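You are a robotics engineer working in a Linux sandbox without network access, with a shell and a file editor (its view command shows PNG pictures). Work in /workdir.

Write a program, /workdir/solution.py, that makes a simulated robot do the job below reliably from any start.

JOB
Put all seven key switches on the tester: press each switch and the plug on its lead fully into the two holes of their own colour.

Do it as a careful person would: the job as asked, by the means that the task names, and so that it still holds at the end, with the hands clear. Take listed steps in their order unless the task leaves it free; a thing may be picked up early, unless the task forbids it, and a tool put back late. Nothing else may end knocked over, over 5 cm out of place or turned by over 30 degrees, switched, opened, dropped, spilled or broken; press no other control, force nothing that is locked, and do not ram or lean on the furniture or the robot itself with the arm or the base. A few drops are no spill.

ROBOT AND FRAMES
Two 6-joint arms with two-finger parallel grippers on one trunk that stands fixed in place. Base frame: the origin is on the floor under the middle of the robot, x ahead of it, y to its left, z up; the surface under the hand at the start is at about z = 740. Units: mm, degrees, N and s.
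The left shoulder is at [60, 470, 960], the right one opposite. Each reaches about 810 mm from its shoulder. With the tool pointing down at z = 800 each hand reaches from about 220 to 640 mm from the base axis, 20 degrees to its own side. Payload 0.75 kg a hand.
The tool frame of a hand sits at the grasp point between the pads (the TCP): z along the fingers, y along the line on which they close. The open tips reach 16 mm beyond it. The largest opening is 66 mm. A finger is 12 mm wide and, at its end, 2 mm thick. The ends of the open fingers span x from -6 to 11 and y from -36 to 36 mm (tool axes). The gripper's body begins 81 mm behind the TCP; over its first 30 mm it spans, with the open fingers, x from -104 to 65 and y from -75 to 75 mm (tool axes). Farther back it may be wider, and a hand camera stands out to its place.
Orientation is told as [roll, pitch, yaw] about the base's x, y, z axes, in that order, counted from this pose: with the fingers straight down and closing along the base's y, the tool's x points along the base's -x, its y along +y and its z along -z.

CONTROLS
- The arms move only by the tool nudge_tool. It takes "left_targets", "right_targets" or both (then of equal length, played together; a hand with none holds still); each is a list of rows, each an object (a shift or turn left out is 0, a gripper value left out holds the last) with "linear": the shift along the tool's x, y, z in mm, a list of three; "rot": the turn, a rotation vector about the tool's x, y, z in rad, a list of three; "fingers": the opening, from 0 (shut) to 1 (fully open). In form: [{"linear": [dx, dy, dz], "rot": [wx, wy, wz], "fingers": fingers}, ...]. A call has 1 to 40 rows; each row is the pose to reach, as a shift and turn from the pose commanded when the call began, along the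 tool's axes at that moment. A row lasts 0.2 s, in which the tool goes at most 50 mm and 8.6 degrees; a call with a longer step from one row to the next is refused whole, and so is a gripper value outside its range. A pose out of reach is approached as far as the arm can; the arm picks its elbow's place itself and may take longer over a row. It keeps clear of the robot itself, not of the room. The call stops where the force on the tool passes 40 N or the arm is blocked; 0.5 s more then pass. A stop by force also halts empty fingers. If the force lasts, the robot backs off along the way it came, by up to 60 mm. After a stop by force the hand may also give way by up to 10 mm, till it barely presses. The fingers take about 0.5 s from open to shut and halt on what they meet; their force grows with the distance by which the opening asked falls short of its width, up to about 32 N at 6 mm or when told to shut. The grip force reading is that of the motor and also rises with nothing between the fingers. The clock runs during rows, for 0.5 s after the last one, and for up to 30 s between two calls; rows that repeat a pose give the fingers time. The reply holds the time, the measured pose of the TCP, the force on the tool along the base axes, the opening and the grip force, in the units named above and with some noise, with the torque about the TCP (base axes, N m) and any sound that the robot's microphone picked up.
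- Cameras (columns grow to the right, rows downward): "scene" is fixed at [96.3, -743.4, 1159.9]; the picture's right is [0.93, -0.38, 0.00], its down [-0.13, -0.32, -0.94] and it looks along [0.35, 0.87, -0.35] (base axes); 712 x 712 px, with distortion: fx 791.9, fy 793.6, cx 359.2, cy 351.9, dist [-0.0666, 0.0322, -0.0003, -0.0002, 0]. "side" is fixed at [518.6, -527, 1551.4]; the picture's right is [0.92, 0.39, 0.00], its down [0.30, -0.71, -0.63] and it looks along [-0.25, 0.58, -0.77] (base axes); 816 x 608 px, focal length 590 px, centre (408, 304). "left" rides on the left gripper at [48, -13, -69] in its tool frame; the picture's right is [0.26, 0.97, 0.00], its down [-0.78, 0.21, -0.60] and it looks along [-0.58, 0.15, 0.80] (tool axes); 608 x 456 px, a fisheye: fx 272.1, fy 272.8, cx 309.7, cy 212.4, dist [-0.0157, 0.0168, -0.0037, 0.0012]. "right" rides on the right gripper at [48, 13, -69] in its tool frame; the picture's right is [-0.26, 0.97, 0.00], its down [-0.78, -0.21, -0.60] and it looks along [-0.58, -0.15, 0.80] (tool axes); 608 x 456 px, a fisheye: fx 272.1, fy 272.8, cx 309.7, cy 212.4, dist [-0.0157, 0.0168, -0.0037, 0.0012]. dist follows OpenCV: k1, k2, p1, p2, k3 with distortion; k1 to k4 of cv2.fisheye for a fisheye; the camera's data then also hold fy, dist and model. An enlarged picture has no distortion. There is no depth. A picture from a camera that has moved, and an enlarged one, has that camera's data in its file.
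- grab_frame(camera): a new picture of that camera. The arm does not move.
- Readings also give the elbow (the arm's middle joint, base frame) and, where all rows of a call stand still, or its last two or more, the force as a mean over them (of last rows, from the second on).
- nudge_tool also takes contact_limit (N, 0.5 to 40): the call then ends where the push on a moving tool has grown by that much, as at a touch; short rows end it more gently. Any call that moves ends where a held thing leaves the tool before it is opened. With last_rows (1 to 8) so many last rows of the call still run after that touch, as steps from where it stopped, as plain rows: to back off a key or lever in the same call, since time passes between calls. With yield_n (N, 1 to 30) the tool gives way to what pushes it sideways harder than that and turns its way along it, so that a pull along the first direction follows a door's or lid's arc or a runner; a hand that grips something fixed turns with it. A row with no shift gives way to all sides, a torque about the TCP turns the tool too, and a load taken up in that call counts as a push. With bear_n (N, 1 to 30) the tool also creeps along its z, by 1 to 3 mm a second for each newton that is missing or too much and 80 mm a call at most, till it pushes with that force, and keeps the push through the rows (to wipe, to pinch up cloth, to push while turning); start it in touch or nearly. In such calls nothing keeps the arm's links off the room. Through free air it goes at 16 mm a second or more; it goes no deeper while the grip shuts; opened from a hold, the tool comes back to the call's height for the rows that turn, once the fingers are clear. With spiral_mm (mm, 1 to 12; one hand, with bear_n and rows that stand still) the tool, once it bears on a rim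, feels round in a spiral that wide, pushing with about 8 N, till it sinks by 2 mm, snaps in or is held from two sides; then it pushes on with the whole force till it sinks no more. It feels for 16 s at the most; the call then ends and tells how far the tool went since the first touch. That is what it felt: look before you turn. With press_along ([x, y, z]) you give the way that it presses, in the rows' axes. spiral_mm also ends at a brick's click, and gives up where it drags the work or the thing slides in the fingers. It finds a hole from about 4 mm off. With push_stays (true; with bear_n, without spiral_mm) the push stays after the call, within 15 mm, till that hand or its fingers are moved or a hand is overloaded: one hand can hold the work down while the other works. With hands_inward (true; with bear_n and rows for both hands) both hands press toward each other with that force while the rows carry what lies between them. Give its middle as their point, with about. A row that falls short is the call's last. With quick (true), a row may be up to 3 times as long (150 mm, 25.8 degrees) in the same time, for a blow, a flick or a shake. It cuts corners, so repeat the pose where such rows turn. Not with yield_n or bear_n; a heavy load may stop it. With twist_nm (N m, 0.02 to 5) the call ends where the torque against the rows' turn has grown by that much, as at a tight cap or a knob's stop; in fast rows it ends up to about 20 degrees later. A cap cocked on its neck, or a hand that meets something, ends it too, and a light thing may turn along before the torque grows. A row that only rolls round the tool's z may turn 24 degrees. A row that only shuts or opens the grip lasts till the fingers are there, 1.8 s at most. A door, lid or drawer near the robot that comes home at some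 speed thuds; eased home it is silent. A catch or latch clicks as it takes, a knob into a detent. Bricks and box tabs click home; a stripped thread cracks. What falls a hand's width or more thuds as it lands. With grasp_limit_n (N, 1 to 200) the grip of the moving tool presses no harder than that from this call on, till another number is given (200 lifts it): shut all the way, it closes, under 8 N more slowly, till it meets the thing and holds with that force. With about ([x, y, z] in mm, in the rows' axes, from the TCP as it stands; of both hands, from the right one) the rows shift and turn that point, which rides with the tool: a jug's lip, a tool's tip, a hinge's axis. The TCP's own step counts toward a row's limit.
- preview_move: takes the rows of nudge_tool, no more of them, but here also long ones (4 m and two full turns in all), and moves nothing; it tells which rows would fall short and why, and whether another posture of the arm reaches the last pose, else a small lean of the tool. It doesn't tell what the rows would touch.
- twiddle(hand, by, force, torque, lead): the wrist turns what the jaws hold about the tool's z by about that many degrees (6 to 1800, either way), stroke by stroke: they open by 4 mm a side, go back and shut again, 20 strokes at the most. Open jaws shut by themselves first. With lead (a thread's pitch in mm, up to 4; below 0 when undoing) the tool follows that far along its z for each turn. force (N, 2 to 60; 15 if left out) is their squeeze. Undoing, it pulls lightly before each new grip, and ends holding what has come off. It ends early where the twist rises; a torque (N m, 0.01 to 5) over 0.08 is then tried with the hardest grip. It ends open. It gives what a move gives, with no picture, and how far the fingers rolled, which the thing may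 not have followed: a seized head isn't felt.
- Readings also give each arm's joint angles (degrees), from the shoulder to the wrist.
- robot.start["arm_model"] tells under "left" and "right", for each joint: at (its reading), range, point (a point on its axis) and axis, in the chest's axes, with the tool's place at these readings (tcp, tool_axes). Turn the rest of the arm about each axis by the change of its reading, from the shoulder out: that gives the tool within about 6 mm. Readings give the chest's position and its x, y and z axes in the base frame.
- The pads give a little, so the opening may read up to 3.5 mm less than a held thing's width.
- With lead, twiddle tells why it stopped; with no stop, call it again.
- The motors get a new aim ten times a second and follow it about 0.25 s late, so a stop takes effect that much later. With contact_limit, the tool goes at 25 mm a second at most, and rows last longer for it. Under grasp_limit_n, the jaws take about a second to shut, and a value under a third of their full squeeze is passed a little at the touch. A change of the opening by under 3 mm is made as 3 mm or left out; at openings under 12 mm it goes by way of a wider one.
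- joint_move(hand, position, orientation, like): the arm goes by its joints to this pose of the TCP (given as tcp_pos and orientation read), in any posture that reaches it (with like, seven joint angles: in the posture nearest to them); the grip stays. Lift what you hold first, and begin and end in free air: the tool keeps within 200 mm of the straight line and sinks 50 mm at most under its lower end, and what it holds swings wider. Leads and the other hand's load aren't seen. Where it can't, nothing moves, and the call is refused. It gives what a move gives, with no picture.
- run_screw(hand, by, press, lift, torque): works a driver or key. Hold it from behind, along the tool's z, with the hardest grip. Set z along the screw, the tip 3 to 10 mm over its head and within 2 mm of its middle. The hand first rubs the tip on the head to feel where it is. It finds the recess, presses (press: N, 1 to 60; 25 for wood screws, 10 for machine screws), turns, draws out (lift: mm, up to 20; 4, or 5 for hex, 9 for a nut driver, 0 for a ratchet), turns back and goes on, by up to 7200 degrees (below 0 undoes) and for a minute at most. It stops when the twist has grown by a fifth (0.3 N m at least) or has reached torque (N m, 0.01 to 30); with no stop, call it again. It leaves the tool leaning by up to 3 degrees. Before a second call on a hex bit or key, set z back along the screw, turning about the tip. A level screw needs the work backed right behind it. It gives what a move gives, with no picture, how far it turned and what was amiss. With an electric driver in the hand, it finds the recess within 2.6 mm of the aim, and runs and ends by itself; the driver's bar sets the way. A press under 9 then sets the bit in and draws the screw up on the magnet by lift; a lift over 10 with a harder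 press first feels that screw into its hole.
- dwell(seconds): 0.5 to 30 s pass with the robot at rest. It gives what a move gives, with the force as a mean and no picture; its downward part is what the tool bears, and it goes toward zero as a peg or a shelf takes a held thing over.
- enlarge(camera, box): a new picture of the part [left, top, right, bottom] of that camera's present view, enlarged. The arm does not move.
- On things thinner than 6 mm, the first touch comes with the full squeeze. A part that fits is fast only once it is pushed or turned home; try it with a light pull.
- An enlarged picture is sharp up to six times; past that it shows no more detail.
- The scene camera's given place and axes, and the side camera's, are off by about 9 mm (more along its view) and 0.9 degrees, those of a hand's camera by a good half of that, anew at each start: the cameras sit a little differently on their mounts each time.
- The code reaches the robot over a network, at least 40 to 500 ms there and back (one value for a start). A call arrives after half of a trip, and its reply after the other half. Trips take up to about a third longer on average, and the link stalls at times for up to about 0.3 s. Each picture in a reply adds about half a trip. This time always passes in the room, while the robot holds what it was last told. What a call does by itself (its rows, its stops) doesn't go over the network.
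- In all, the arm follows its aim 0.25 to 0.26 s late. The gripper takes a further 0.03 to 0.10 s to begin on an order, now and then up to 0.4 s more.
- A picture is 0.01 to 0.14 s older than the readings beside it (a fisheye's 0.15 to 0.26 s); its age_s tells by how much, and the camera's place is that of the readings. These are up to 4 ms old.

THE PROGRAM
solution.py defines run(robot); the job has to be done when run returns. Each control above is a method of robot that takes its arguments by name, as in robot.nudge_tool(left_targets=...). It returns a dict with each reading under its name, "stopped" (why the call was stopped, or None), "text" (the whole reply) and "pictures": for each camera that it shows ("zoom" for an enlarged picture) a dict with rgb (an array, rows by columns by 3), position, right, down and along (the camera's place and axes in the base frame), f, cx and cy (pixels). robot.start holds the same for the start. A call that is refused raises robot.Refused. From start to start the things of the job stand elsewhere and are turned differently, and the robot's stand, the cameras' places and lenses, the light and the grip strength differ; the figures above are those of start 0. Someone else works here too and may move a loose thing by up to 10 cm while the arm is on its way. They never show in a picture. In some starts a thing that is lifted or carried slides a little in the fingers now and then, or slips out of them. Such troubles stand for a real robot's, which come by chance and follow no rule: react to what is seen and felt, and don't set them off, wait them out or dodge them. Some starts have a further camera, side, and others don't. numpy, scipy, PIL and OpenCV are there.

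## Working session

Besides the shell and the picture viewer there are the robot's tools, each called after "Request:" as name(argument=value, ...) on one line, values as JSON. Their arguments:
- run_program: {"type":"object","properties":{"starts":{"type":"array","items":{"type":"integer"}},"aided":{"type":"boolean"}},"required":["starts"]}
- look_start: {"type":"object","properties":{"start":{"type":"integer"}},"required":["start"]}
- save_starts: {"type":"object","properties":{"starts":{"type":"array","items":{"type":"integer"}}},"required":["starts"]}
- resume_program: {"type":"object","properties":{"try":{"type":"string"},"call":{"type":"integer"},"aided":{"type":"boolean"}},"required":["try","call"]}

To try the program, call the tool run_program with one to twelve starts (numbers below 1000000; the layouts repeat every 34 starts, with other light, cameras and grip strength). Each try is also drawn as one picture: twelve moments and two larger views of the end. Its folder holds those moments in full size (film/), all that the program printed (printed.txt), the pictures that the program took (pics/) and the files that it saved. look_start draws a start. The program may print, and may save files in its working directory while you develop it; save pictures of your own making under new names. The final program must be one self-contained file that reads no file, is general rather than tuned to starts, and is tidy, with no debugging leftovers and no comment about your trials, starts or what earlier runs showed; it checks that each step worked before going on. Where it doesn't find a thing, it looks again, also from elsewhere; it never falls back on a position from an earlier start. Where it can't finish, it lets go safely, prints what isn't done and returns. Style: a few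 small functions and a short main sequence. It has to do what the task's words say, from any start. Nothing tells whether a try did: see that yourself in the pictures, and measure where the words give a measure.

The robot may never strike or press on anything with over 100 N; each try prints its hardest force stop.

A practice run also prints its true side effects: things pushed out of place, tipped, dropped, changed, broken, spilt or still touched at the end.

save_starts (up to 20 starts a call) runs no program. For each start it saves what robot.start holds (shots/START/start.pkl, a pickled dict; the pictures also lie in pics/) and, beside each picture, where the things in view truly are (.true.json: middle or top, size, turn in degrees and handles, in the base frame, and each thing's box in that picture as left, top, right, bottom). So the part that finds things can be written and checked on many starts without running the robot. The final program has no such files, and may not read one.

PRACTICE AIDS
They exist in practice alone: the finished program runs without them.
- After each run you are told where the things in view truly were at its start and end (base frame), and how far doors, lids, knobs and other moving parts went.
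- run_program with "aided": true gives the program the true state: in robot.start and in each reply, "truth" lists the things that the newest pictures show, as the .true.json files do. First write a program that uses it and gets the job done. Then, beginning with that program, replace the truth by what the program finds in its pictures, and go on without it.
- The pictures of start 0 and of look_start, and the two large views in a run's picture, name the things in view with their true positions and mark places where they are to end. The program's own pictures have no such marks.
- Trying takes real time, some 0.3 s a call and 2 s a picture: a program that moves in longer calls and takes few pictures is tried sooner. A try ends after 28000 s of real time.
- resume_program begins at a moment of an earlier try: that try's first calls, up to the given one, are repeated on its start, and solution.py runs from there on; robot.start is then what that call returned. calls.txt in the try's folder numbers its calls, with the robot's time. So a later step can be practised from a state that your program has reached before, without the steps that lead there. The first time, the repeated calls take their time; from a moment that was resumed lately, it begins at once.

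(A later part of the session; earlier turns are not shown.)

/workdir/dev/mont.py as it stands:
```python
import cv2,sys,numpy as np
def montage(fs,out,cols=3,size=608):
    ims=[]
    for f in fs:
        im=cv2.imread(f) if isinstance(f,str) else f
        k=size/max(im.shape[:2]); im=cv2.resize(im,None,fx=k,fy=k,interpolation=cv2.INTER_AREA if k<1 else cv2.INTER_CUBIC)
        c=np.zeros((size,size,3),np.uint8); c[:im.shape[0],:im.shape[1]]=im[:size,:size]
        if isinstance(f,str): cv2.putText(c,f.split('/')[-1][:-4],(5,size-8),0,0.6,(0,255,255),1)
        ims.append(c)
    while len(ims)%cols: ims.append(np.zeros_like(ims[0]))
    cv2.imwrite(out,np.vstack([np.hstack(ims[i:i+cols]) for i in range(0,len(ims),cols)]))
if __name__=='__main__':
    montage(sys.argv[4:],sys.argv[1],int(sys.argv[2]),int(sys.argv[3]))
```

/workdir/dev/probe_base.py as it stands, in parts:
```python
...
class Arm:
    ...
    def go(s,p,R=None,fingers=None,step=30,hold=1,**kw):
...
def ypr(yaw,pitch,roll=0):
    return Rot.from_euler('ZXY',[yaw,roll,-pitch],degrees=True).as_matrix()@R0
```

View /workdir/tmp/a.png

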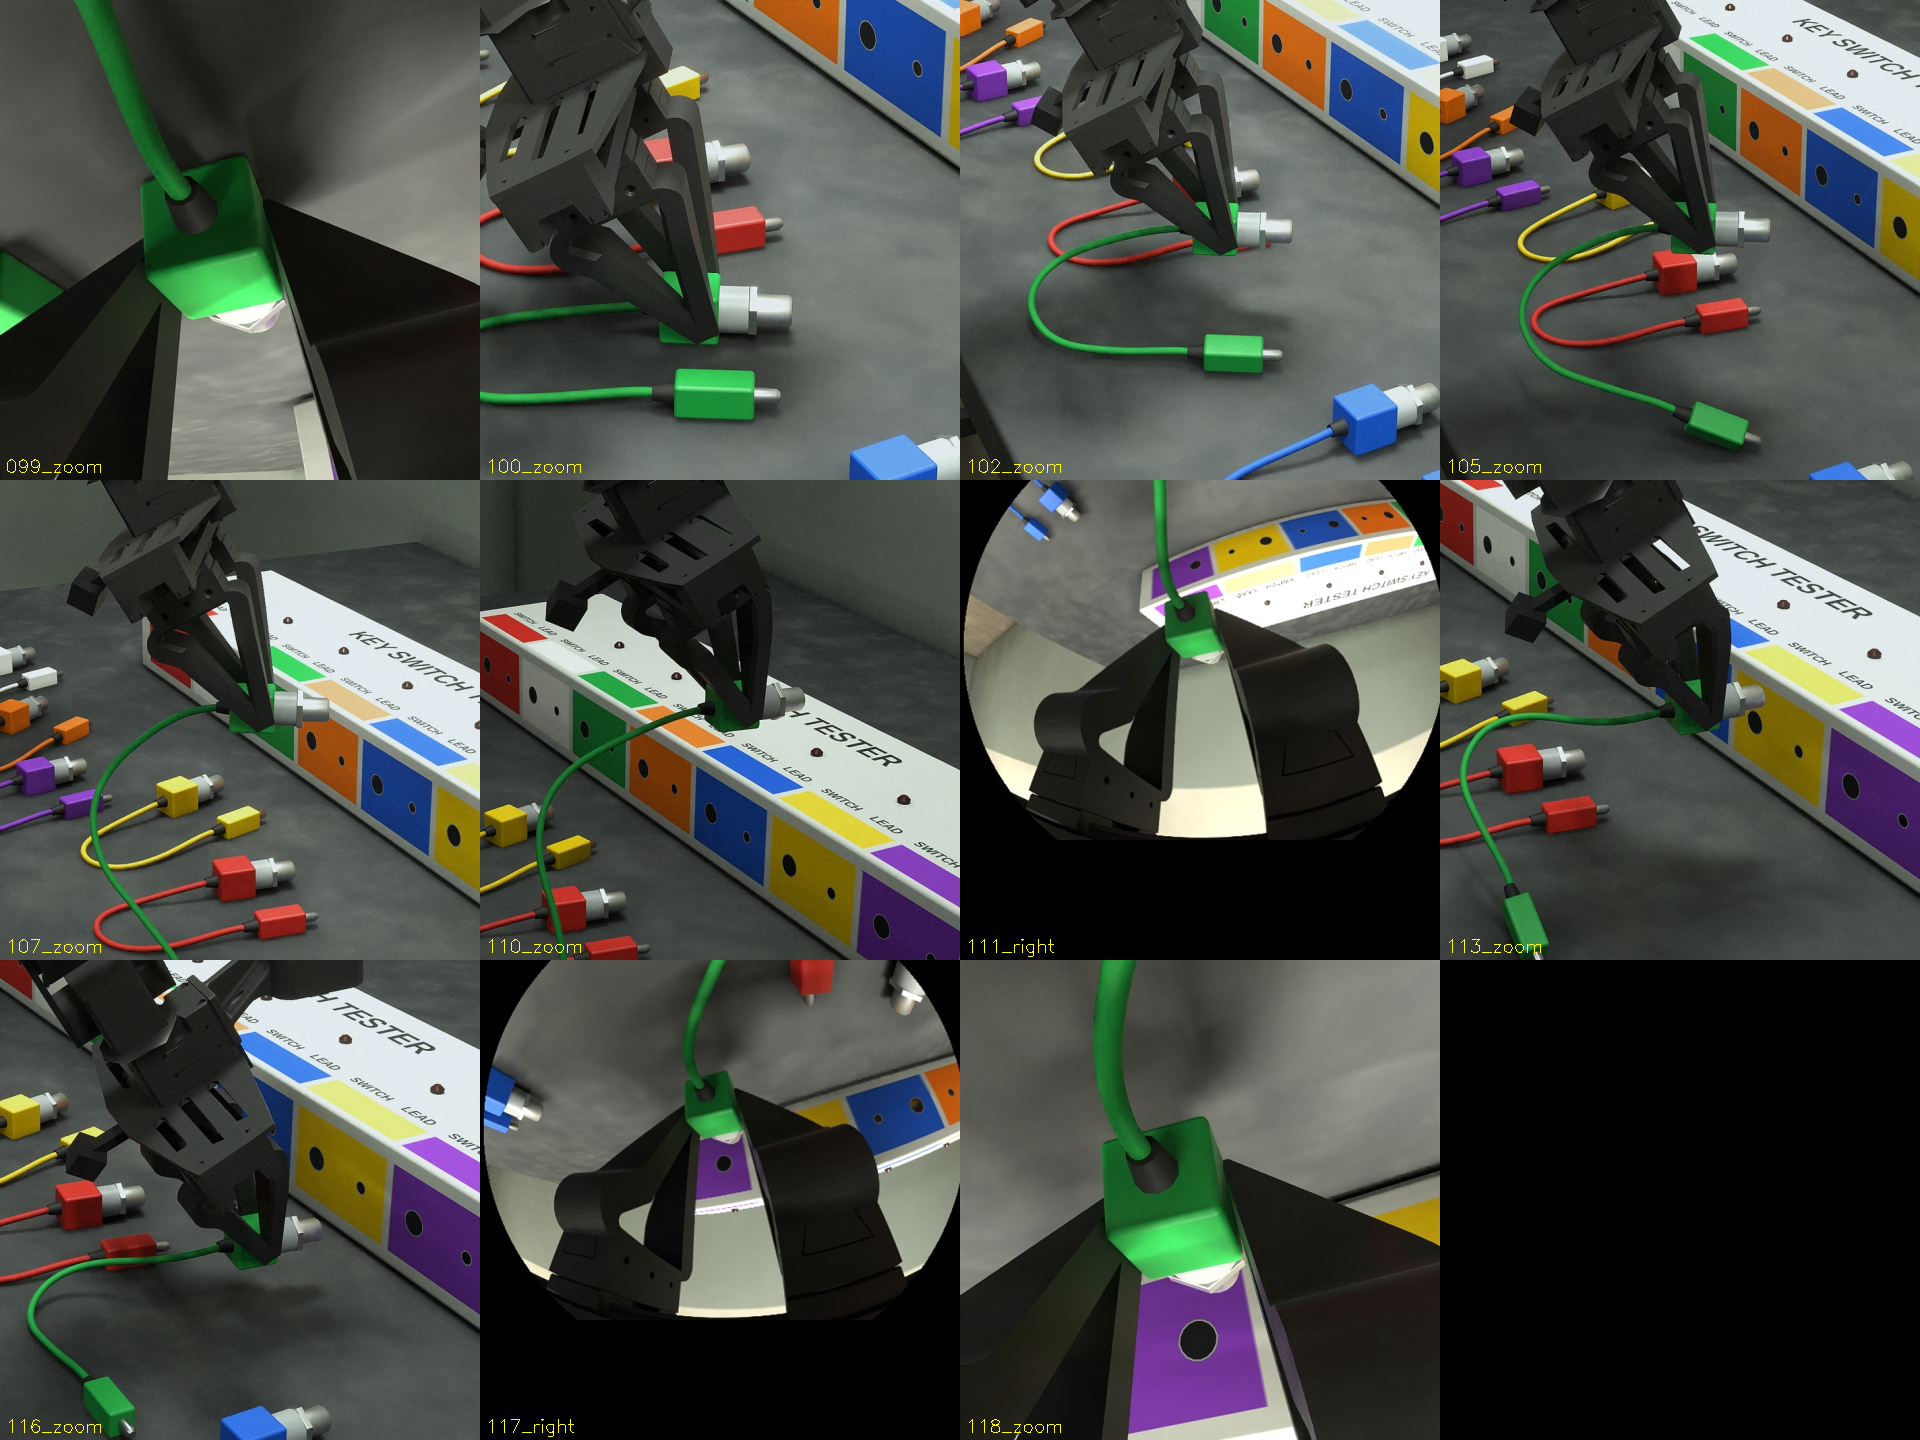

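```bash
cd /workdir; sed -n 78,86p runs/006_start0/calls.txt; cat >> dev/probe_base.py <<'EOF'
START={'pictures':{'scene':{'position': np.array([  96.3, -743.4, 1159.9]), 'right': [ 0.9267, -0.3759,  0.    ], 'down': [-0.1302, -0.3211, -0.9381], 'along': [ 0.3526,  0.8693, -0.3465], 'f': 791.9, 'cx': 359.2, 'cy': 351.9}}}
def zoom_at(robot,cam,p,half):
    c=START['pictures'][cam]
    q=np.array([c['right'],c['down'],c['along']])@(np.array(p)-c['position'])
    u=q[:2]/q[2]*c['f']+[c['cx'],c['cy']]; h=half*c['f']/q[2]
    return robot.enlarge(camera=cam,box=[int(u[0]-h),int(u[1]-h),int(u[0]+h),int(u[1]+h)])
def show(rep,key):
    for t in rep.get('truth',[]):
        if key in t['name'] and 'lead' not in t['name']: print('    ',t['name'],t['centre'],t.get('yaw'),t.get('tilt'))
EOF
cat dev/probe_base.py > solution.py; cat >> solution.py <<'EOF'
def run(robot):
    a=Arm(robot,'right')
    a.cp=np.array([379,-122,763.]); a.cR=ypr(-27,30)
    def st(p,R=None):
        a.go(p,R,step=10)
        r=zoom_at(robot,'scene',a.p-[30,0,70],170); show(r,'green'); return r
    st([379,-122,900])
    r=st([379,-122,1000]); print([t['name'] for t in r['truth']])
    st([460,-130,1000],ypr(0,30))
    st([460,-130,920])
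    st([460,-130,860])
    st([460,-130,775])
    st([460,-130,1000])
    st([530,-130,1000])
    st([530,-130,920])
    st([490,-130,850])
    st([440,-130,775])
    r=st([470,-130,775])
    r=zoom_at(robot,'scene',[560,-100,790],40); print(r['truth'])
EOF
```

```text
78 81.5 s enlarge
79 82.0 s enlarge
80 83.4 s nudge_tool
81 85.0 s nudge_tool
82 85.4 s enlarge
83 85.9 s enlarge
84 88.1 s nudge_tool
85 88.4 s enlarge
86 90.6 s nudge_tool
```

Request:
resume_program(try="006_start0", call=81, aided=true)

```text
start 0: the program ran to its end; ended at 127 s after 25 calls; force stops 0; side effects: ks green lead a is still touched; picture: runs/007_start0/film.png
truly, at the start (base frame, mm): red switch lead middle [353.0, -39.0, 744.0]; red key switch middle [421.0, -19.0, 750.0], turned -96.0 degrees; red test plug middle [418.0, -71.0, 746.0], turned -96.0 degrees; white switch lead middle [335.0, 385.0, 744.0]; white key switch middle [391.0, 430.0, 750.0], turned -74.0 degrees; white test plug middle [408.0, 380.0, 746.0], turned -74.0 degrees; green switch lead middle [315.0, -120.0, 744.0]; green key switch middle [386.0, -125.0, 750.0], turned -117.0 degrees; green test plug middle [364.0, -173.0, 746.0], turned -117.0 degrees; orange switch lead middle [326.0, 244.0, 744.0]; orange key switch middle [368.0, 302.0, 750.0], turned -58.0 degrees; orange test plug middle [397.0, 259.0, 746.0], turned -58.0 degrees; blue switch lead middle [339.0, -277.0, 744.0]; blue key switch middle [403.0, -245.0, 750.0], turned -86.0 degrees; blue test plug middle [409.0, -297.0, 746.0], turned -86.0 degrees; yellow switch lead middle [377.0, 64.0, 744.0]
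truly, at the end (base frame, mm): red switch lead middle [353.0, -39.0, 744.0]; red key switch middle [421.0, -19.0, 750.0], turned -96.0 degrees; red test plug middle [418.0, -71.0, 746.0], turned -96.0 degrees; white switch lead middle [335.0, 385.0, 744.0]; white key switch middle [391.0, 430.0, 750.0], turned -74.0 degrees; white test plug middle [408.0, 380.0, 746.0], turned -74.0 degrees; green switch lead middle [406.0, -149.0, 750.0]; green key switch middle [476.0, -129.0, 769.0], turned -91.0 degrees; green test plug middle [465.0, -155.0, 746.0], turned -66.0 degrees; orange switch lead middle [326.0, 244.0, 744.0]; orange key switch middle [368.0, 302.0, 750.0], turned -58.0 degrees; orange test plug middle [397.0, 259.0, 746.0], turned -58.0 degrees; blue switch lead middle [339.0, -277.0, 744.0]; blue key switch middle [403.0, -245.0, 750.0], turned -86.0 degrees; blue test plug middle [409.0, -297.0, 746.0], turned -86.0 degrees; yellow switch lead middle [377.0, 64.0, 744.0]
 -55.0, 742.0], [397.0, -69.0, 746.0], [395.0, -16.0, 750.0], [327.0, -16.0, 742.0]], 'top_z': 750.0}, {'name': 'red key switch', 'centre': [421.0, -19.0, 750.0], 'size': [20.0, 20.0, 56.0], 'yaw': -96.0, 'tilt': 90, 'foot_top_z': [740.0, 760.0]}, {'name': 'red test plug', 'centre': [418.0, -71.0, 746.0], 'size': [13.0, 13.0, 46.0], 'yaw': -96.0, 'tilt': 90, 'foot_top_z': [740.0, 753.0]}, {'name': 'white switch lead', 'centre': [335.0, 385.0, 744.0], 'corners': [[302.0, 392.0, 742.0], [316.0, 359.0, 742.0], [388.0, 374.0, 746.0], [366.0, 422.0, 750.0]], 'top_z': 750.0}, {'name': 'white key switch', 'centre': [391.0, 430.0, 750.0], 'size': [20.0, 20.0, 56.0], 'yaw': -74.0, 'tilt': 90, 'foot_top_z': [740.0, 760.0]}, {'name': 'white test plug', 'centre': [408.0, 380.0, 746.0], 'size':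 [13.0, 13.0, 46.0], 'yaw': -74.0, 'tilt': 90, 'foot_top_z': [740.0, 753.0]}, {'name': 'green switch lead', 'centre': [406.0, -149.0, 750.0], 'corners': [[377.0, -168.0, 742.0], [446.0, -164.0, 747.0], [450.0, -128.0, 769.0], [382.0, -131.0, 748.0]], 'top_z': 769.0}, {'name': 'green key switch', 'centre': [476.0, -129.0, 769.0], 'size': [20.0, 20.0, 56.0], 'yaw': -91.0, 'tilt': 90, 'foot_top_z': [759.0, 779.0]}, {'name': 'green test plug', 'centre': [465.0, -155.0, 746.0], 'size': [13.0, 13.0, 46.0], 'yaw': -66.0, 'tilt': 90, 'foot_top_z': [740.0, 753.0]}, {'name': 'orange switch lead', 'centre': [326.0, 244.0, 744.0], 'corners': [[294.0, 246.0, 742.0], [310.0, 215.0, 742.0], [379.0, 248.0, 746.0], [346.0, 288.0, 750.0]], 'top_z': 750.0}, {'name': 'orange key switch', 'centre': [368.0, 302.0, 750.0], 'size': [20.0, 20.0, 56.0], 'yaw': -58.0, 'tilt': 90, 'foot_top_z': [740.0, 760.0]}, {'name': 'orange test plug', 'centre': [397.0, 259.0, 746.0], 'size': [13.0, 13.0, 46.0], 'yaw': -58.0, 'tilt': 90, 'foot_top_z': [740.0, 753.0]}, {'name': 'blue switch lead', 'centre': [339.0, -277.0, 744.0], 'corners': [[311.0, -259.0, 742.0], [316.0, -296.0, 742.0], [388.0, -298.0, 746.0], [377.0, -247.0, 750.0]], 'top_z': 750.0}, {'name': 'blue key switch', 'centre': [403.0, -245.0, 750.0], 'size': [20.0, 20.0, 56.0], 'yaw': -86.0, 'tilt': 90, 'foot_top_z': [740.0, 760.0]}, {'name': 'blue test plug', 'centre': [409.0, -297.0, 746.0], 'size': [13.0, 13.0, 46.0], 'yaw': -86.0, 'tilt': 90, 'foot_top_z': [740.0, 753.0]}, {'name': 'yellow switch lead', 'centre': [377.0, 64.0, 744.0], 'corners': [[346.0, 75.0, 742.0], [354.0, 40.0, 742.0], [429.0, 53.0, 746.0], [408.0, 101.0, 750.0]], 'top_z': 750.0}]
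```

```bash
cd /workdir; P=runs/007_start0/pics; cut -c1-75 runs/007_start0/printed.txt; python3 dev/mont.py tmp/a.png 4 400 $(ls $P/*png | tail -n 13 | head -12)
```

```text
right cmd [ 379. -122.  900.] err [ -1.4  -3.  -14.9] rot [-1.4  0.7 -0.3] 
     green key switch [384.0, -129.0, 874.0] -118.0 90
     green test plug [351.0, -168.0, 754.0] 168.0 55
right cmd [ 379. -122. 1000.] err [ -0.2  -0.6 -14.8] rot [-1.6  0.8 -0. ] 
     green key switch [385.0, -126.0, 975.0] -118.0 90
     green test plug [323.0, -114.0, 793.0] 102.0 10
['red switch lead', 'red key switch', 'red test plug', 'white switch lead',
right cmd [ 460. -130. 1000.] err [ -2.6   0.9 -12.1] rot [-1.3  0.9  0.1] 
     green key switch [464.0, -129.0, 977.0] -91.0 89
     green test plug [379.0, -132.0, 797.0] 122.0 3
right cmd [ 460. -130.  920.] err [-0.8  2.7  8.8] rot [ 0.7 -0.6  0.2] F [
     green key switch [467.0, -128.0, 918.0] -91.0 90
     green test plug [390.0, -139.0, 761.0] 135.0 23
right cmd [ 460. -130.  860.] err [-0.1  4.3  7.9] rot [ 0.8 -0.4  0.3] F [
     green key switch [467.0, -127.0, 857.0] -91.0 90
     green test plug [385.0, -138.0, 755.0] 164.0 52
right cmd [ 460. -130.  775.] err [0.7 4.2 8.2] rot [ 0.6 -0.4  0.3] F [-0.
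     green key switch [469.0, -127.0, 773.0] -91.0 90
     green test plug [461.0, -229.0, 746.0] -122.0 90
right cmd [ 460. -130. 1000.] err [ -0.9  -0.2 -18.6] rot [-1.4  1.4  0. ] 
     green key switch [466.0, -130.0, 971.0] -91.0 89
     green test plug [404.0, -147.0, 790.0] 128.0 10
right cmd [ 530. -130. 1000.] err [-2.8  1.   4. ] rot [ 0.4 -0.   0.2] F [
     green key switch [534.0, -129.0, 994.0] -91.0 90
     green test plug [454.0, -139.0, 812.0] 124.0 5
right cmd [ 530. -130.  920.] err [-1.6  2.8  8.3] rot [ 0.8 -0.2  0.4] F [
     green key switch [536.0, -128.0, 918.0] -91.0 90
     green test plug [462.0, -141.0, 761.0] 133.0 25
right cmd [ 490. -130.  850.] err [1.4 1.5 8.2] rot [ 0.8 -0.4 -0. ] F [0.7
     green key switch [499.0, -130.0, 848.0] -91.0 90
     green test plug [456.0, -150.0, 751.0] -176.0 68
right cmd [ 440. -130.  775.] err [4.  2.6 9. ] rot [ 0.8 -0.6 -0.1] F [2.0
     green key switch [452.0, -129.0, 773.0] -91.0 91
     green test plug [463.0, -153.0, 746.0] -68.0 90
right cmd [ 470. -130.  775.] err [-2.4  2.8  4.5] rot [ 0.5 -0.2  0.3] F [
     green key switch [476.0, -129.0, 769.0] -91.0 90
     green test plug [465.0, -155.0, 746.0] -66.0 90
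[{'name': 'red switch lead', 'centre': [353.0, -39.0, 744.0], 'corners': [[
```

View /workdir/tmp/a.png

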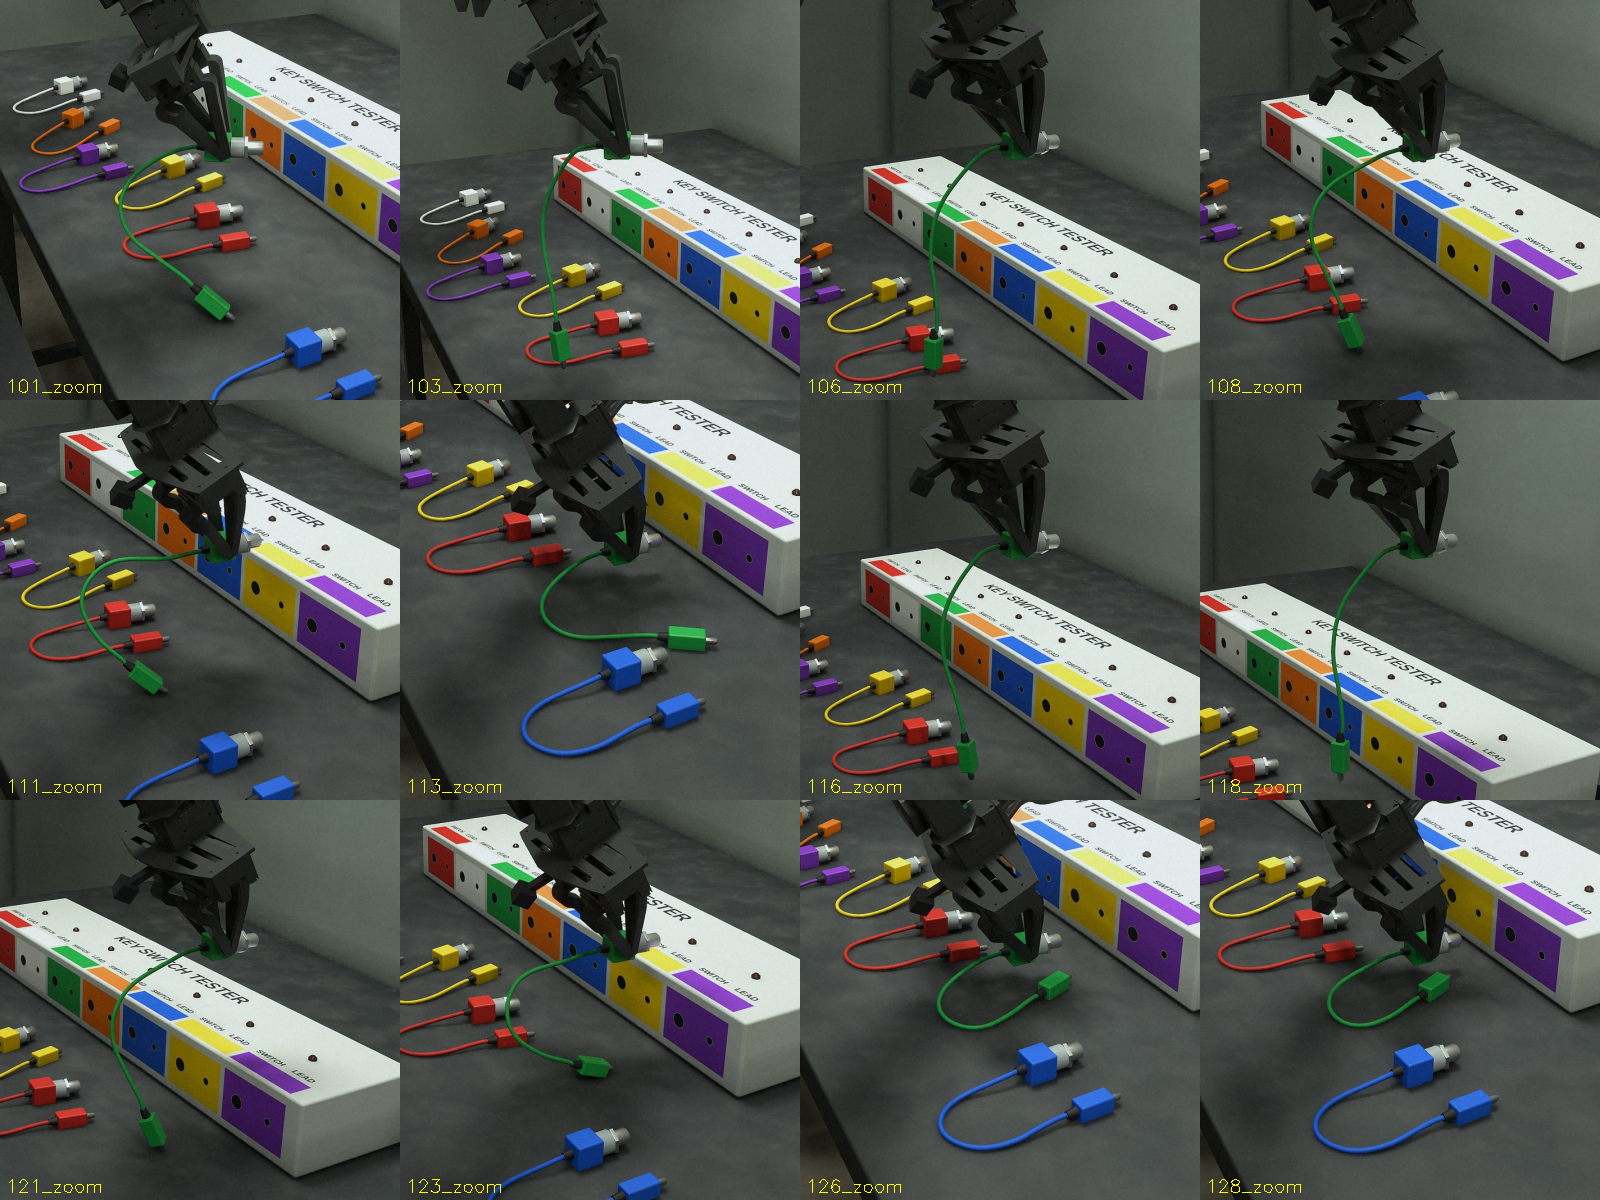

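```bash
cd /workdir; cat > dev/kin.py <<'EOF'
import numpy as np, cv2, pickle
from scipy.spatial.transform import Rotation as Rot
R0=np.diag([-1.,1.,-1.])
def rot(v): return cv2.Rodrigues(np.asarray(v,float))[0]
def rvec(R): return Rot.from_matrix(R).as_rotvec()
def pose(R,p):
    T=np.eye(4); T[:3,:3]=R; T[:3,3]=p; return T
def hand(p,yaw=0,pitch=0,roll=0):
    return pose(Rot.from_euler('ZXY',[yaw,roll,-pitch],degrees=True).as_matrix()@R0,p)
def reading(rep,side):
    return pose(Rot.from_euler('xyz',rep[side+'_orientation'],degrees=True).as_matrix()@R0,rep[side+'_tcp_pos'])
J6=[0,1,3,4,5,6]
class Kin:
    def __init__(s,start,side):
        m=start['arm_model'][side]; c=np.array(start['chest position'])
        s.at=np.radians(m['at'])[J6]; s.pt=np.array(m['point'])[J6]+c; s.ax=np.array(m['axis'])[J6]; s.ax/=np.linalg.norm(s.ax,axis=1)[:,None]
        s.rng=np.radians(m['range'])[J6]
        s.T0=pose(Rot.from_matrix(np.array(m['tool_axes']).T).as_matrix(),np.array(m['tcp'])+c)
    def fk(s,q):
        T=np.eye(4); A=[];P=[]
        for a,p,d in zip(s.ax,s.pt,q-s.at):
            A.append(T[:3,:3]@a); P.append(T[:3,:3]@p+T[:3,3]); R=rot(a*d); T=T@pose(R,p-R@p)
        T=T@s.T0; A=np.array(A)
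        return T,np.vstack([np.cross(A,T[:3,3]-np.array(P)).T,A.T])
    def ik(s,T,q):
        q=q.copy()
        for i in range(40):
            U,J=s.fk(q); e=np.r_[T[:3,3]-U[:3,3],200*rvec(T[:3,:3]@U[:3,:3].T)]; J[3:]*=200
            if np.abs(e).max()<.005: break
            d=np.linalg.solve(J.T@J+25*np.eye(6),J.T@e); q+=d*min(1,.3/np.abs(d).max())
        return q
class Arm:
    def __init__(s,robot,side,log):
        s.r=robot; s.side=side; s.k=Kin(robot.start,side); s.log=log; s.read(robot.start); s.cmd=s.T.copy()
    def read(s,rep):
        s.T=reading(rep,s.side); s.q=s.k.ik(s.T,np.radians(rep[s.side+'_joint angles'])[J6]); s.rep=rep
    def note(s,rep,tag=''):
        s.read(rep); s.log.append(dict(side=s.side,cmd=s.cmd.copy(),tag=tag,rep={k:v for k,v in rep.items() if k!='text'}))
    def sync(s,T):
        e=Rot.from_matrix(T[:3,:3]@R0).as_euler('xyz',degrees=True)
        rep=s.r.joint_move(hand=s.side,position=T[:3,3].tolist(),orientation=e.tolist(),like=s.rep[s.side+'_joint angles']); s.cmd=T.copy(); s.note(rep,'sync')
    def go(s,T,fingers=None,step=25,hold=0,tag='',**kw):
        D=np.linalg.inv(s.cmd)@T; d=D[:3,3]; w=rvec(D[:3,:3])
        n=int(max(1,np.ceil(np.linalg.norm(d)/step),np.ceil(np.linalg.norm(w)/0.1)))
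        rows=[{'linear':(d*min(1,(i+1)/n)).tolist(),'rot':(w*min(1,(i+1)/n)).tolist()} for i in range(n+hold)]
        if fingers is not None:
            for r in rows: r['fingers']=fingers
        rep=s.r.nudge_tool(**{s.side+'_targets':rows},**kw); s.cmd=T.copy(); s.note(rep,tag)
        if rep['stopped']: print('stopped',rep['stopped'])
        return rep
    def pic(s,box=None,tag=''):
        rep=s.r.grab_frame(camera=s.side) if box is None else s.r.enlarge(camera=s.side,box=box)
        s.log.append(dict(side=s.side,cmd=s.cmd.copy(),tag='pic '+tag,rep={k:v for k,v in s.rep.items() if k not in('text','pictures')},keys=list(rep),pic=list(rep['pictures'].values())[0]))
EOF
cat dev/kin.py > solution.py; cat >> solution.py <<'EOF'
def run(robot):
    log=[]
    rng=np.random.default_rng(1)
    arms={s:Arm(robot,s,log) for s in('left','right')}
    for side,sg in(('left',1),('right',-1)):
        a=arms[side]; a.sync(hand([340,sg*330,1000],0,10))
    for side,sg in(('right',-1),('left',1)):
        a=arms[side]
        a.pic(tag='park')
        for p,yaw,pitch in(([380,230,930],0,0),([380,60,930],0,15),([350,0,850],0,30),([360,130,850],20,30),([360,130,850],-20,15),([370,250,850],0,30),([380,100,850],0,30)):
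            a.go(hand([p[0],sg*p[1],p[2]],yaw,pitch),hold=1); a.pic(tag='view')
        a.go(hand([440,sg*100,900],0,10),hold=1)
        for f in(1,.5,.29,.18,0):
            a.go(a.cmd,fingers=f,hold=3); a.pic(box=[190,70,430,310],tag='fing')
        a.go(hand([450,sg*80,880],0,30),fingers=1,hold=1)
        qc=a.k.ik(a.cmd,a.q); q0=qc.copy()
        for i in range(16):
            qc=q0+np.radians(rng.uniform(-1,1,6)*[1.2,1.8,1.8,2,2,2])
            a.go(a.k.fk(qc)[0],tag='rand',hold=i%2)
        a.note(robot.dwell(seconds=3),'dwell')
        a.go(hand([340,sg*330,1000],0,10))
    pickle.dump((({k:v for k,v in robot.start.items()}),log),open('log.pkl','wb'))
EOF
```

```text
(no output)
```

Request:
run_program(starts=[0,4,8,17,23,31])

```text
start 0: the program ran to its end; ended at 126 s after 92 calls; force stops 0; side effects: none; picture: runs/008_start0/film.png
truly, at the start (base frame, mm): red switch lead middle [353.0, -39.0, 744.0]; red key switch middle [421.0, -19.0, 750.0], turned -96.0 degrees; red test plug middle [418.0, -71.0, 746.0], turned -96.0 degrees; white switch lead middle [335.0, 385.0, 744.0]; white key switch middle [391.0, 430.0, 750.0], turned -74.0 degrees; white test plug middle [408.0, 380.0, 746.0], turned -74.0 degrees; green switch lead middle [315.0, -120.0, 744.0]; green key switch middle [386.0, -125.0, 750.0], turned -117.0 degrees; green test plug middle [364.0, -173.0, 746.0], turned -117.0 degrees; orange switch lead middle [326.0, 244.0, 744.0]; orange key switch middle [368.0, 302.0, 750.0], turned -58.0 degrees; orange test plug middle [397.0, 259.0, 746.0], turned -58.0 degrees; blue switch lead middle [339.0, -277.0, 744.0]; blue key switch middle [403.0, -245.0, 750.0], turned -86.0 degrees; blue test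 plug middle [409.0, -297.0, 746.0], turned -86.0 degrees; yellow switch lead middle [377.0, 64.0, 744.0]
truly, at the end (base frame, mm): red switch lead middle [353.0, -39.0, 744.0]; red key switch middle [421.0, -19.0, 750.0], turned -96.0 degrees; red test plug middle [418.0, -71.0, 746.0], turned -96.0 degrees; white switch lead middle [335.0, 385.0, 744.0]; white key switch middle [391.0, 430.0, 750.0], turned -74.0 degrees; white test plug middle [408.0, 380.0, 746.0], turned -74.0 degrees; green switch lead middle [315.0, -120.0, 744.0]; green key switch middle [386.0, -125.0, 750.0], turned -117.0 degrees; green test plug middle [364.0, -173.0, 746.0], turned -117.0 degrees; orange switch lead middle [326.0, 244.0, 744.0]; orange key switch middle [368.0, 302.0, 750.0], turned -58.0 degrees; orange test plug middle [397.0, 259.0, 746.0], turned -58.0 degrees; blue switch lead middle [339.0, -277.0, 744.0]; blue key switch middle [403.0, -245.0, 750.0], turned -86.0 degrees; blue test plug middle [409.0, -297.0, 746.0], turned -86.0 degrees; yellow switch lead middle [377.0, 64.0, 744.0]

start 4: the program ran to its end; ended at 130 s after 92 calls; force stops 0; side effects: none; picture: runs/008_start4/film.png
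truly, at the start (base frame, mm): red switch lead middle [216.0, -169.0, 744.0]; red key switch middle [265.0, -117.0, 750.0], turned -65.0 degrees; red test plug middle [288.0, -163.0, 746.0], turned -65.0 degrees; white switch lead middle [347.0, 409.0, 744.0]; white key switch middle [418.0, 405.0, 750.0], turned -115.0 degrees; white test plug middle [398.0, 358.0, 746.0], turned -115.0 degrees; green switch lead middle [232.0, -289.0, 744.0]; green key switch middle [274.0, -232.0, 750.0], turned -59.0 degrees; green test plug middle [303.0, -275.0, 746.0], turned -59.0 degrees; orange switch lead middle [258.0, 160.0, 744.0]; orange key switch middle [303.0, 215.0, 750.0], turned -62.0 degrees; orange test plug middle [329.0, 170.0, 746.0], turned -62.0 degrees; blue switch lead middle [347.0, -424.0, 744.0]; blue key switch middle [384.0, -363.0, 750.0], turned -54.0 degrees; blue test plug middle [416.0, -404.0, 746.0], turned -54.0 degrees; yellow switch lead middle [223.0, -62.0, 744.0]
truly, at the end (base frame, mm): red switch lead middle [216.0, -169.0, 744.0]; red key switch middle [265.0, -117.0, 750.0], turned -65.0 degrees; red test plug middle [288.0, -163.0, 746.0], turned -65.0 degrees; white switch lead middle [347.0, 409.0, 744.0]; white key switch middle [418.0, 405.0, 750.0], turned -115.0 degrees; white test plug middle [398.0, 358.0, 746.0], turned -115.0 degrees; green switch lead middle [232.0, -289.0, 744.0]; green key switch middle [274.0, -232.0, 750.0], turned -59.0 degrees; green test plug middle [303.0, -275.0, 746.0], turned -59.0 degrees; orange switch lead middle [258.0, 160.0, 744.0]; orange key switch middle [303.0, 215.0, 750.0], turned -62.0 degrees; orange test plug middle [329.0, 170.0, 746.0], turned -62.0 degrees; blue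 switch lead middle [347.0, -424.0, 744.0]; blue key switch middle [384.0, -363.0, 750.0], turned -54.0 degrees; blue test plug middle [416.0, -404.0, 746.0], turned -54.0 degrees; yellow switch lead middle [223.0, -62.0, 744.0]

start 8: the program ran to its end; ended at 116 s after 92 calls; force stops 0; side effects: none; picture: runs/008_start8/film.png
truly, at the start (base frame, mm): red switch lead middle [368.0, -58.0, 744.0]; red key switch middle [442.0, -54.0, 750.0], turned -118.0 degrees; red test plug middle [420.0, -101.0, 746.0], turned -118.0 degrees; white switch lead middle [259.0, 325.0, 744.0]; white key switch middle [319.0, 363.0, 750.0], turned -81.0 degrees; white test plug middle [330.0, 312.0, 746.0], turned -80.0 degrees; green switch lead middle [319.0, -209.0, 744.0]; green key switch middle [384.0, -179.0, 750.0], turned -88.0 degrees; green test plug middle [388.0, -231.0, 746.0], turned -88.0 degrees; orange switch lead middle [390.0, 235.0, 744.0]; orange key switch middle [460.0, 247.0, 750.0], turned -102.0 degrees; orange test plug middle [451.0, 196.0, 746.0], turned -102.0 degrees; blue switch lead middle [458.0, -383.0, 744.0]; blue key switch middle [528.0, -371.0, 750.0], turned -103.0 degrees; blue test plug middle [518.0, -423.0, 746.0], turned -103.0 degrees; yellow switch lead middle [294.0, -14.0, 744.0]
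truly, at the end (base frame, mm): red switch lead middle [368.0, -58.0, 744.0]; red key switch middle [442.0, -54.0, 750.0], turned -118.0 degrees; red test plug middle [420.0, -101.0, 746.0], turned -118.0 degrees; white switch lead middle [259.0, 325.0, 744.0]; white key switch middle [319.0, 363.0, 750.0], turned -81.0 degrees; white test plug middle [330.0, 312.0, 746.0], turned -80.0 degrees; green switch lead middle [319.0, -209.0, 744.0]; green key switch middle [384.0, -179.0, 750.0], turned -88.0 degrees; green test plug middle [388.0, -231.0, 746.0], turned -88.0 degrees; orange switch lead middle [390.0, 235.0, 744.0]; orange key switch middle [460.0, 247.0, 750.0], turned -102.0 degrees; orange test plug middle [451.0, 196.0, 746.0], turned -102.0 degrees; blue switch lead middle [458.0, -383.0, 744.0]; blue key switch middle [528.0, -371.0, 750.0], turned -103.0 degrees; blue test plug middle [518.0, -423.0, 746.0], turned -103.0 degrees; yellow switch lead middle [294.0, -14.0, 744.0]

start 17: the program ran to its end; ended at 114 s after 92 calls; force stops 0; side effects: none; picture: runs/008_start17/film.png
truly, at the start (base frame, mm): red switch lead middle [294.0, -151.0, 744.0]; red key switch middle [351.0, -109.0, 750.0], turned -75.0 degrees; red test plug middle [366.0, -158.0, 746.0], turned -75.0 degrees; white switch lead middle [290.0, 322.0, 744.0]; white key switch middle [360.0, 335.0, 750.0], turned -102.0 degrees; white test plug middle [351.0, 284.0, 746.0], turned -102.0 degrees; green switch lead middle [260.0, -264.0, 744.0]; green key switch middle [326.0, -236.0, 750.0], turned -89.0 degrees; green test plug middle [328.0, -288.0, 746.0], turned -89.0 degrees; orange switch lead middle [311.0, 163.0, 744.0]; orange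 key switch middle [367.0, 208.0, 750.0], turned -73.0 degrees; orange test plug middle [383.0, 158.0, 746.0], turned -73.0 degrees; blue switch lead middle [389.0, -374.0, 744.0]; blue key switch middle [459.0, -384.0, 750.0], turned -121.0 degrees; blue test plug middle [434.0, -430.0, 746.0], turned -121.0 degrees; yellow switch lead middle [295.0, -33.0, 744.0]
truly, at the end (base frame, mm): red switch lead middle [294.0, -151.0, 744.0]; red key switch middle [351.0, -109.0, 750.0], turned -75.0 degrees; red test plug middle [366.0, -158.0, 746.0], turned -75.0 degrees; white switch lead middle [290.0, 322.0, 744.0]; white key switch middle [360.0, 335.0, 750.0], turned -102.0 degrees; white test plug middle [351.0, 284.0, 746.0], turned -102.0 degrees; green switch lead middle [260.0, -264.0, 744.0]; green key switch middle [326.0, -236.0, 750.0], turned -89.0 degrees; green test plug middle [328.0, -288.0, 746.0], turned -89.0 degrees; orange switch lead middle [311.0, 163.0, 744.0]; orange key switch middle [367.0, 208.0, 750.0], turned -73.0 degrees; orange test plug middle [383.0, 158.0, 746.0], turned -73.0 degrees; blue switch lead middle [389.0, -374.0, 744.0]; blue key switch middle [459.0, -384.0, 750.0], turned -121.0 degrees; blue test plug middle [434.0, -430.0, 746.0], turned -121.0 degrees; yellow switch lead middle [295.0, -33.0, 744.0]

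start 23: the program ran to its end; ended at 127 s after 92 calls; force stops 0; side effects: none; picture: runs/008_start23/film.png
truly, at the start (base frame, mm): red switch lead middle [219.0, -103.0, 744.0]; red key switch middle [277.0, -62.0, 750.0], turned -77.0 degrees; red test plug middle [291.0, -112.0, 746.0], turned -77.0 degrees; white switch lead middle [345.0, 391.0, 744.0]; white key switch middle [413.0, 416.0, 750.0], turned -92.0 degrees; white test plug middle [412.0, 364.0, 746.0], turned -92.0 degrees; green switch lead middle [315.0, -151.0, 744.0]; green key switch middle [384.0, -132.0, 750.0], turned -97.0 degrees; green test plug middle [380.0, -184.0, 746.0], turned -97.0 degrees; orange switch lead middle [291.0, 205.0, 744.0]; orange key switch middle [340.0, 257.0, 750.0], turned -65.0 degrees; orange test plug middle [364.0, 211.0, 746.0], turned -65.0 degrees; blue switch lead middle [347.0, -341.0, 744.0]; blue key switch middle [417.0, -351.0, 750.0], turned -120.0 degrees; blue test plug middle [393.0, -397.0, 746.0], turned -120.0 degrees; yellow switch lead middle [310.0, 107.0, 748.0]
truly, at the end (base frame, mm): red switch lead middle [219.0, -103.0, 744.0]; red key switch middle [277.0, -62.0, 750.0], turned -77.0 degrees; red test plug middle [291.0, -112.0, 746.0], turned -77.0 degrees; white switch lead middle [345.0, 391.0, 744.0]; white key switch middle [413.0, 416.0, 750.0], turned -92.0 degrees; white test plug middle [412.0, 364.0, 746.0], turned -92.0 degrees; green switch lead middle [315.0, -151.0, 744.0]; green key switch middle [384.0, -132.0, 750.0], turned -97.0 degrees; green test plug middle [380.0, -184.0, 746.0], turned -97.0 degrees; orange switch lead middle [291.0, 205.0, 744.0]; orange key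 switch middle [340.0, 257.0, 750.0], turned -65.0 degrees; orange test plug middle [364.0, 211.0, 746.0], turned -65.0 degrees; blue switch lead middle [347.0, -341.0, 744.0]; blue key switch middle [417.0, -351.0, 750.0], turned -120.0 degrees; blue test plug middle [393.0, -397.0, 746.0], turned -120.0 degrees; yellow switch lead middle [310.0, 107.0, 748.0]

start 31: the program ran to its end; ended at 113 s after 92 calls; force stops 0; side effects: none; picture: runs/008_start31/film.png
truly, at the start (base frame, mm): red switch lead middle [415.0, -111.0, 744.0]; red key switch middle [471.0, -99.0, 750.0], turned -83.0 degrees; red test plug middle [479.0, -150.0, 746.0], turned -83.0 degrees; white switch lead middle [307.0, 382.0, 744.0]; white key switch middle [354.0, 436.0, 750.0], turned -64.0 degrees; white test plug middle [379.0, 390.0, 746.0], turned -64.0 degrees; green switch lead middle [301.0, -109.0, 744.0]; green key switch middle [372.0, -104.0, 750.0], turned -109.0 degrees; green test plug middle [357.0, -154.0, 746.0], turned -108.0 degrees; orange switch lead middle [268.0, 282.0, 744.0]; orange key switch middle [337.0, 300.0, 750.0], turned -97.0 degrees; orange test plug middle [332.0, 248.0, 746.0], turned -97.0 degrees; blue switch lead middle [406.0, -290.0, 744.0]; blue key switch middle [476.0, -275.0, 750.0], turned -101.0 degrees; blue test plug middle [468.0, -327.0, 746.0], turned -101.0 degrees; yellow switch lead middle [372.0, -17.0, 744.0]
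truly, at the end (base frame, mm): red switch lead middle [415.0, -111.0, 744.0]; red key switch middle [471.0, -99.0, 750.0], turned -83.0 degrees; red test plug middle [479.0, -150.0, 746.0], turned -83.0 degrees; white switch lead middle [307.0, 382.0, 744.0]; white key switch middle [354.0, 436.0, 750.0], turned -64.0 degrees; white test plug middle [379.0, 390.0, 746.0], turned -64.0 degrees; green switch lead middle [301.0, -109.0, 744.0]; green key switch middle [372.0, -104.0, 750.0], turned -109.0 degrees; green test plug middle [357.0, -154.0, 746.0], turned -108.0 degrees; orange switch lead middle [268.0, 282.0, 744.0]; orange key switch middle [337.0, 300.0, 750.0], turned -97.0 degrees; orange test plug middle [332.0, 248.0, 746.0], turned -97.0 degrees; blue switch lead middle [406.0, -290.0, 744.0]; blue key switch middle [476.0, -275.0, 750.0], turned -101.0 degrees; blue test plug middle [468.0, -327.0, 746.0], turned -101.0 degrees; yellow switch lead middle [372.0, -17.0, 744.0]
```

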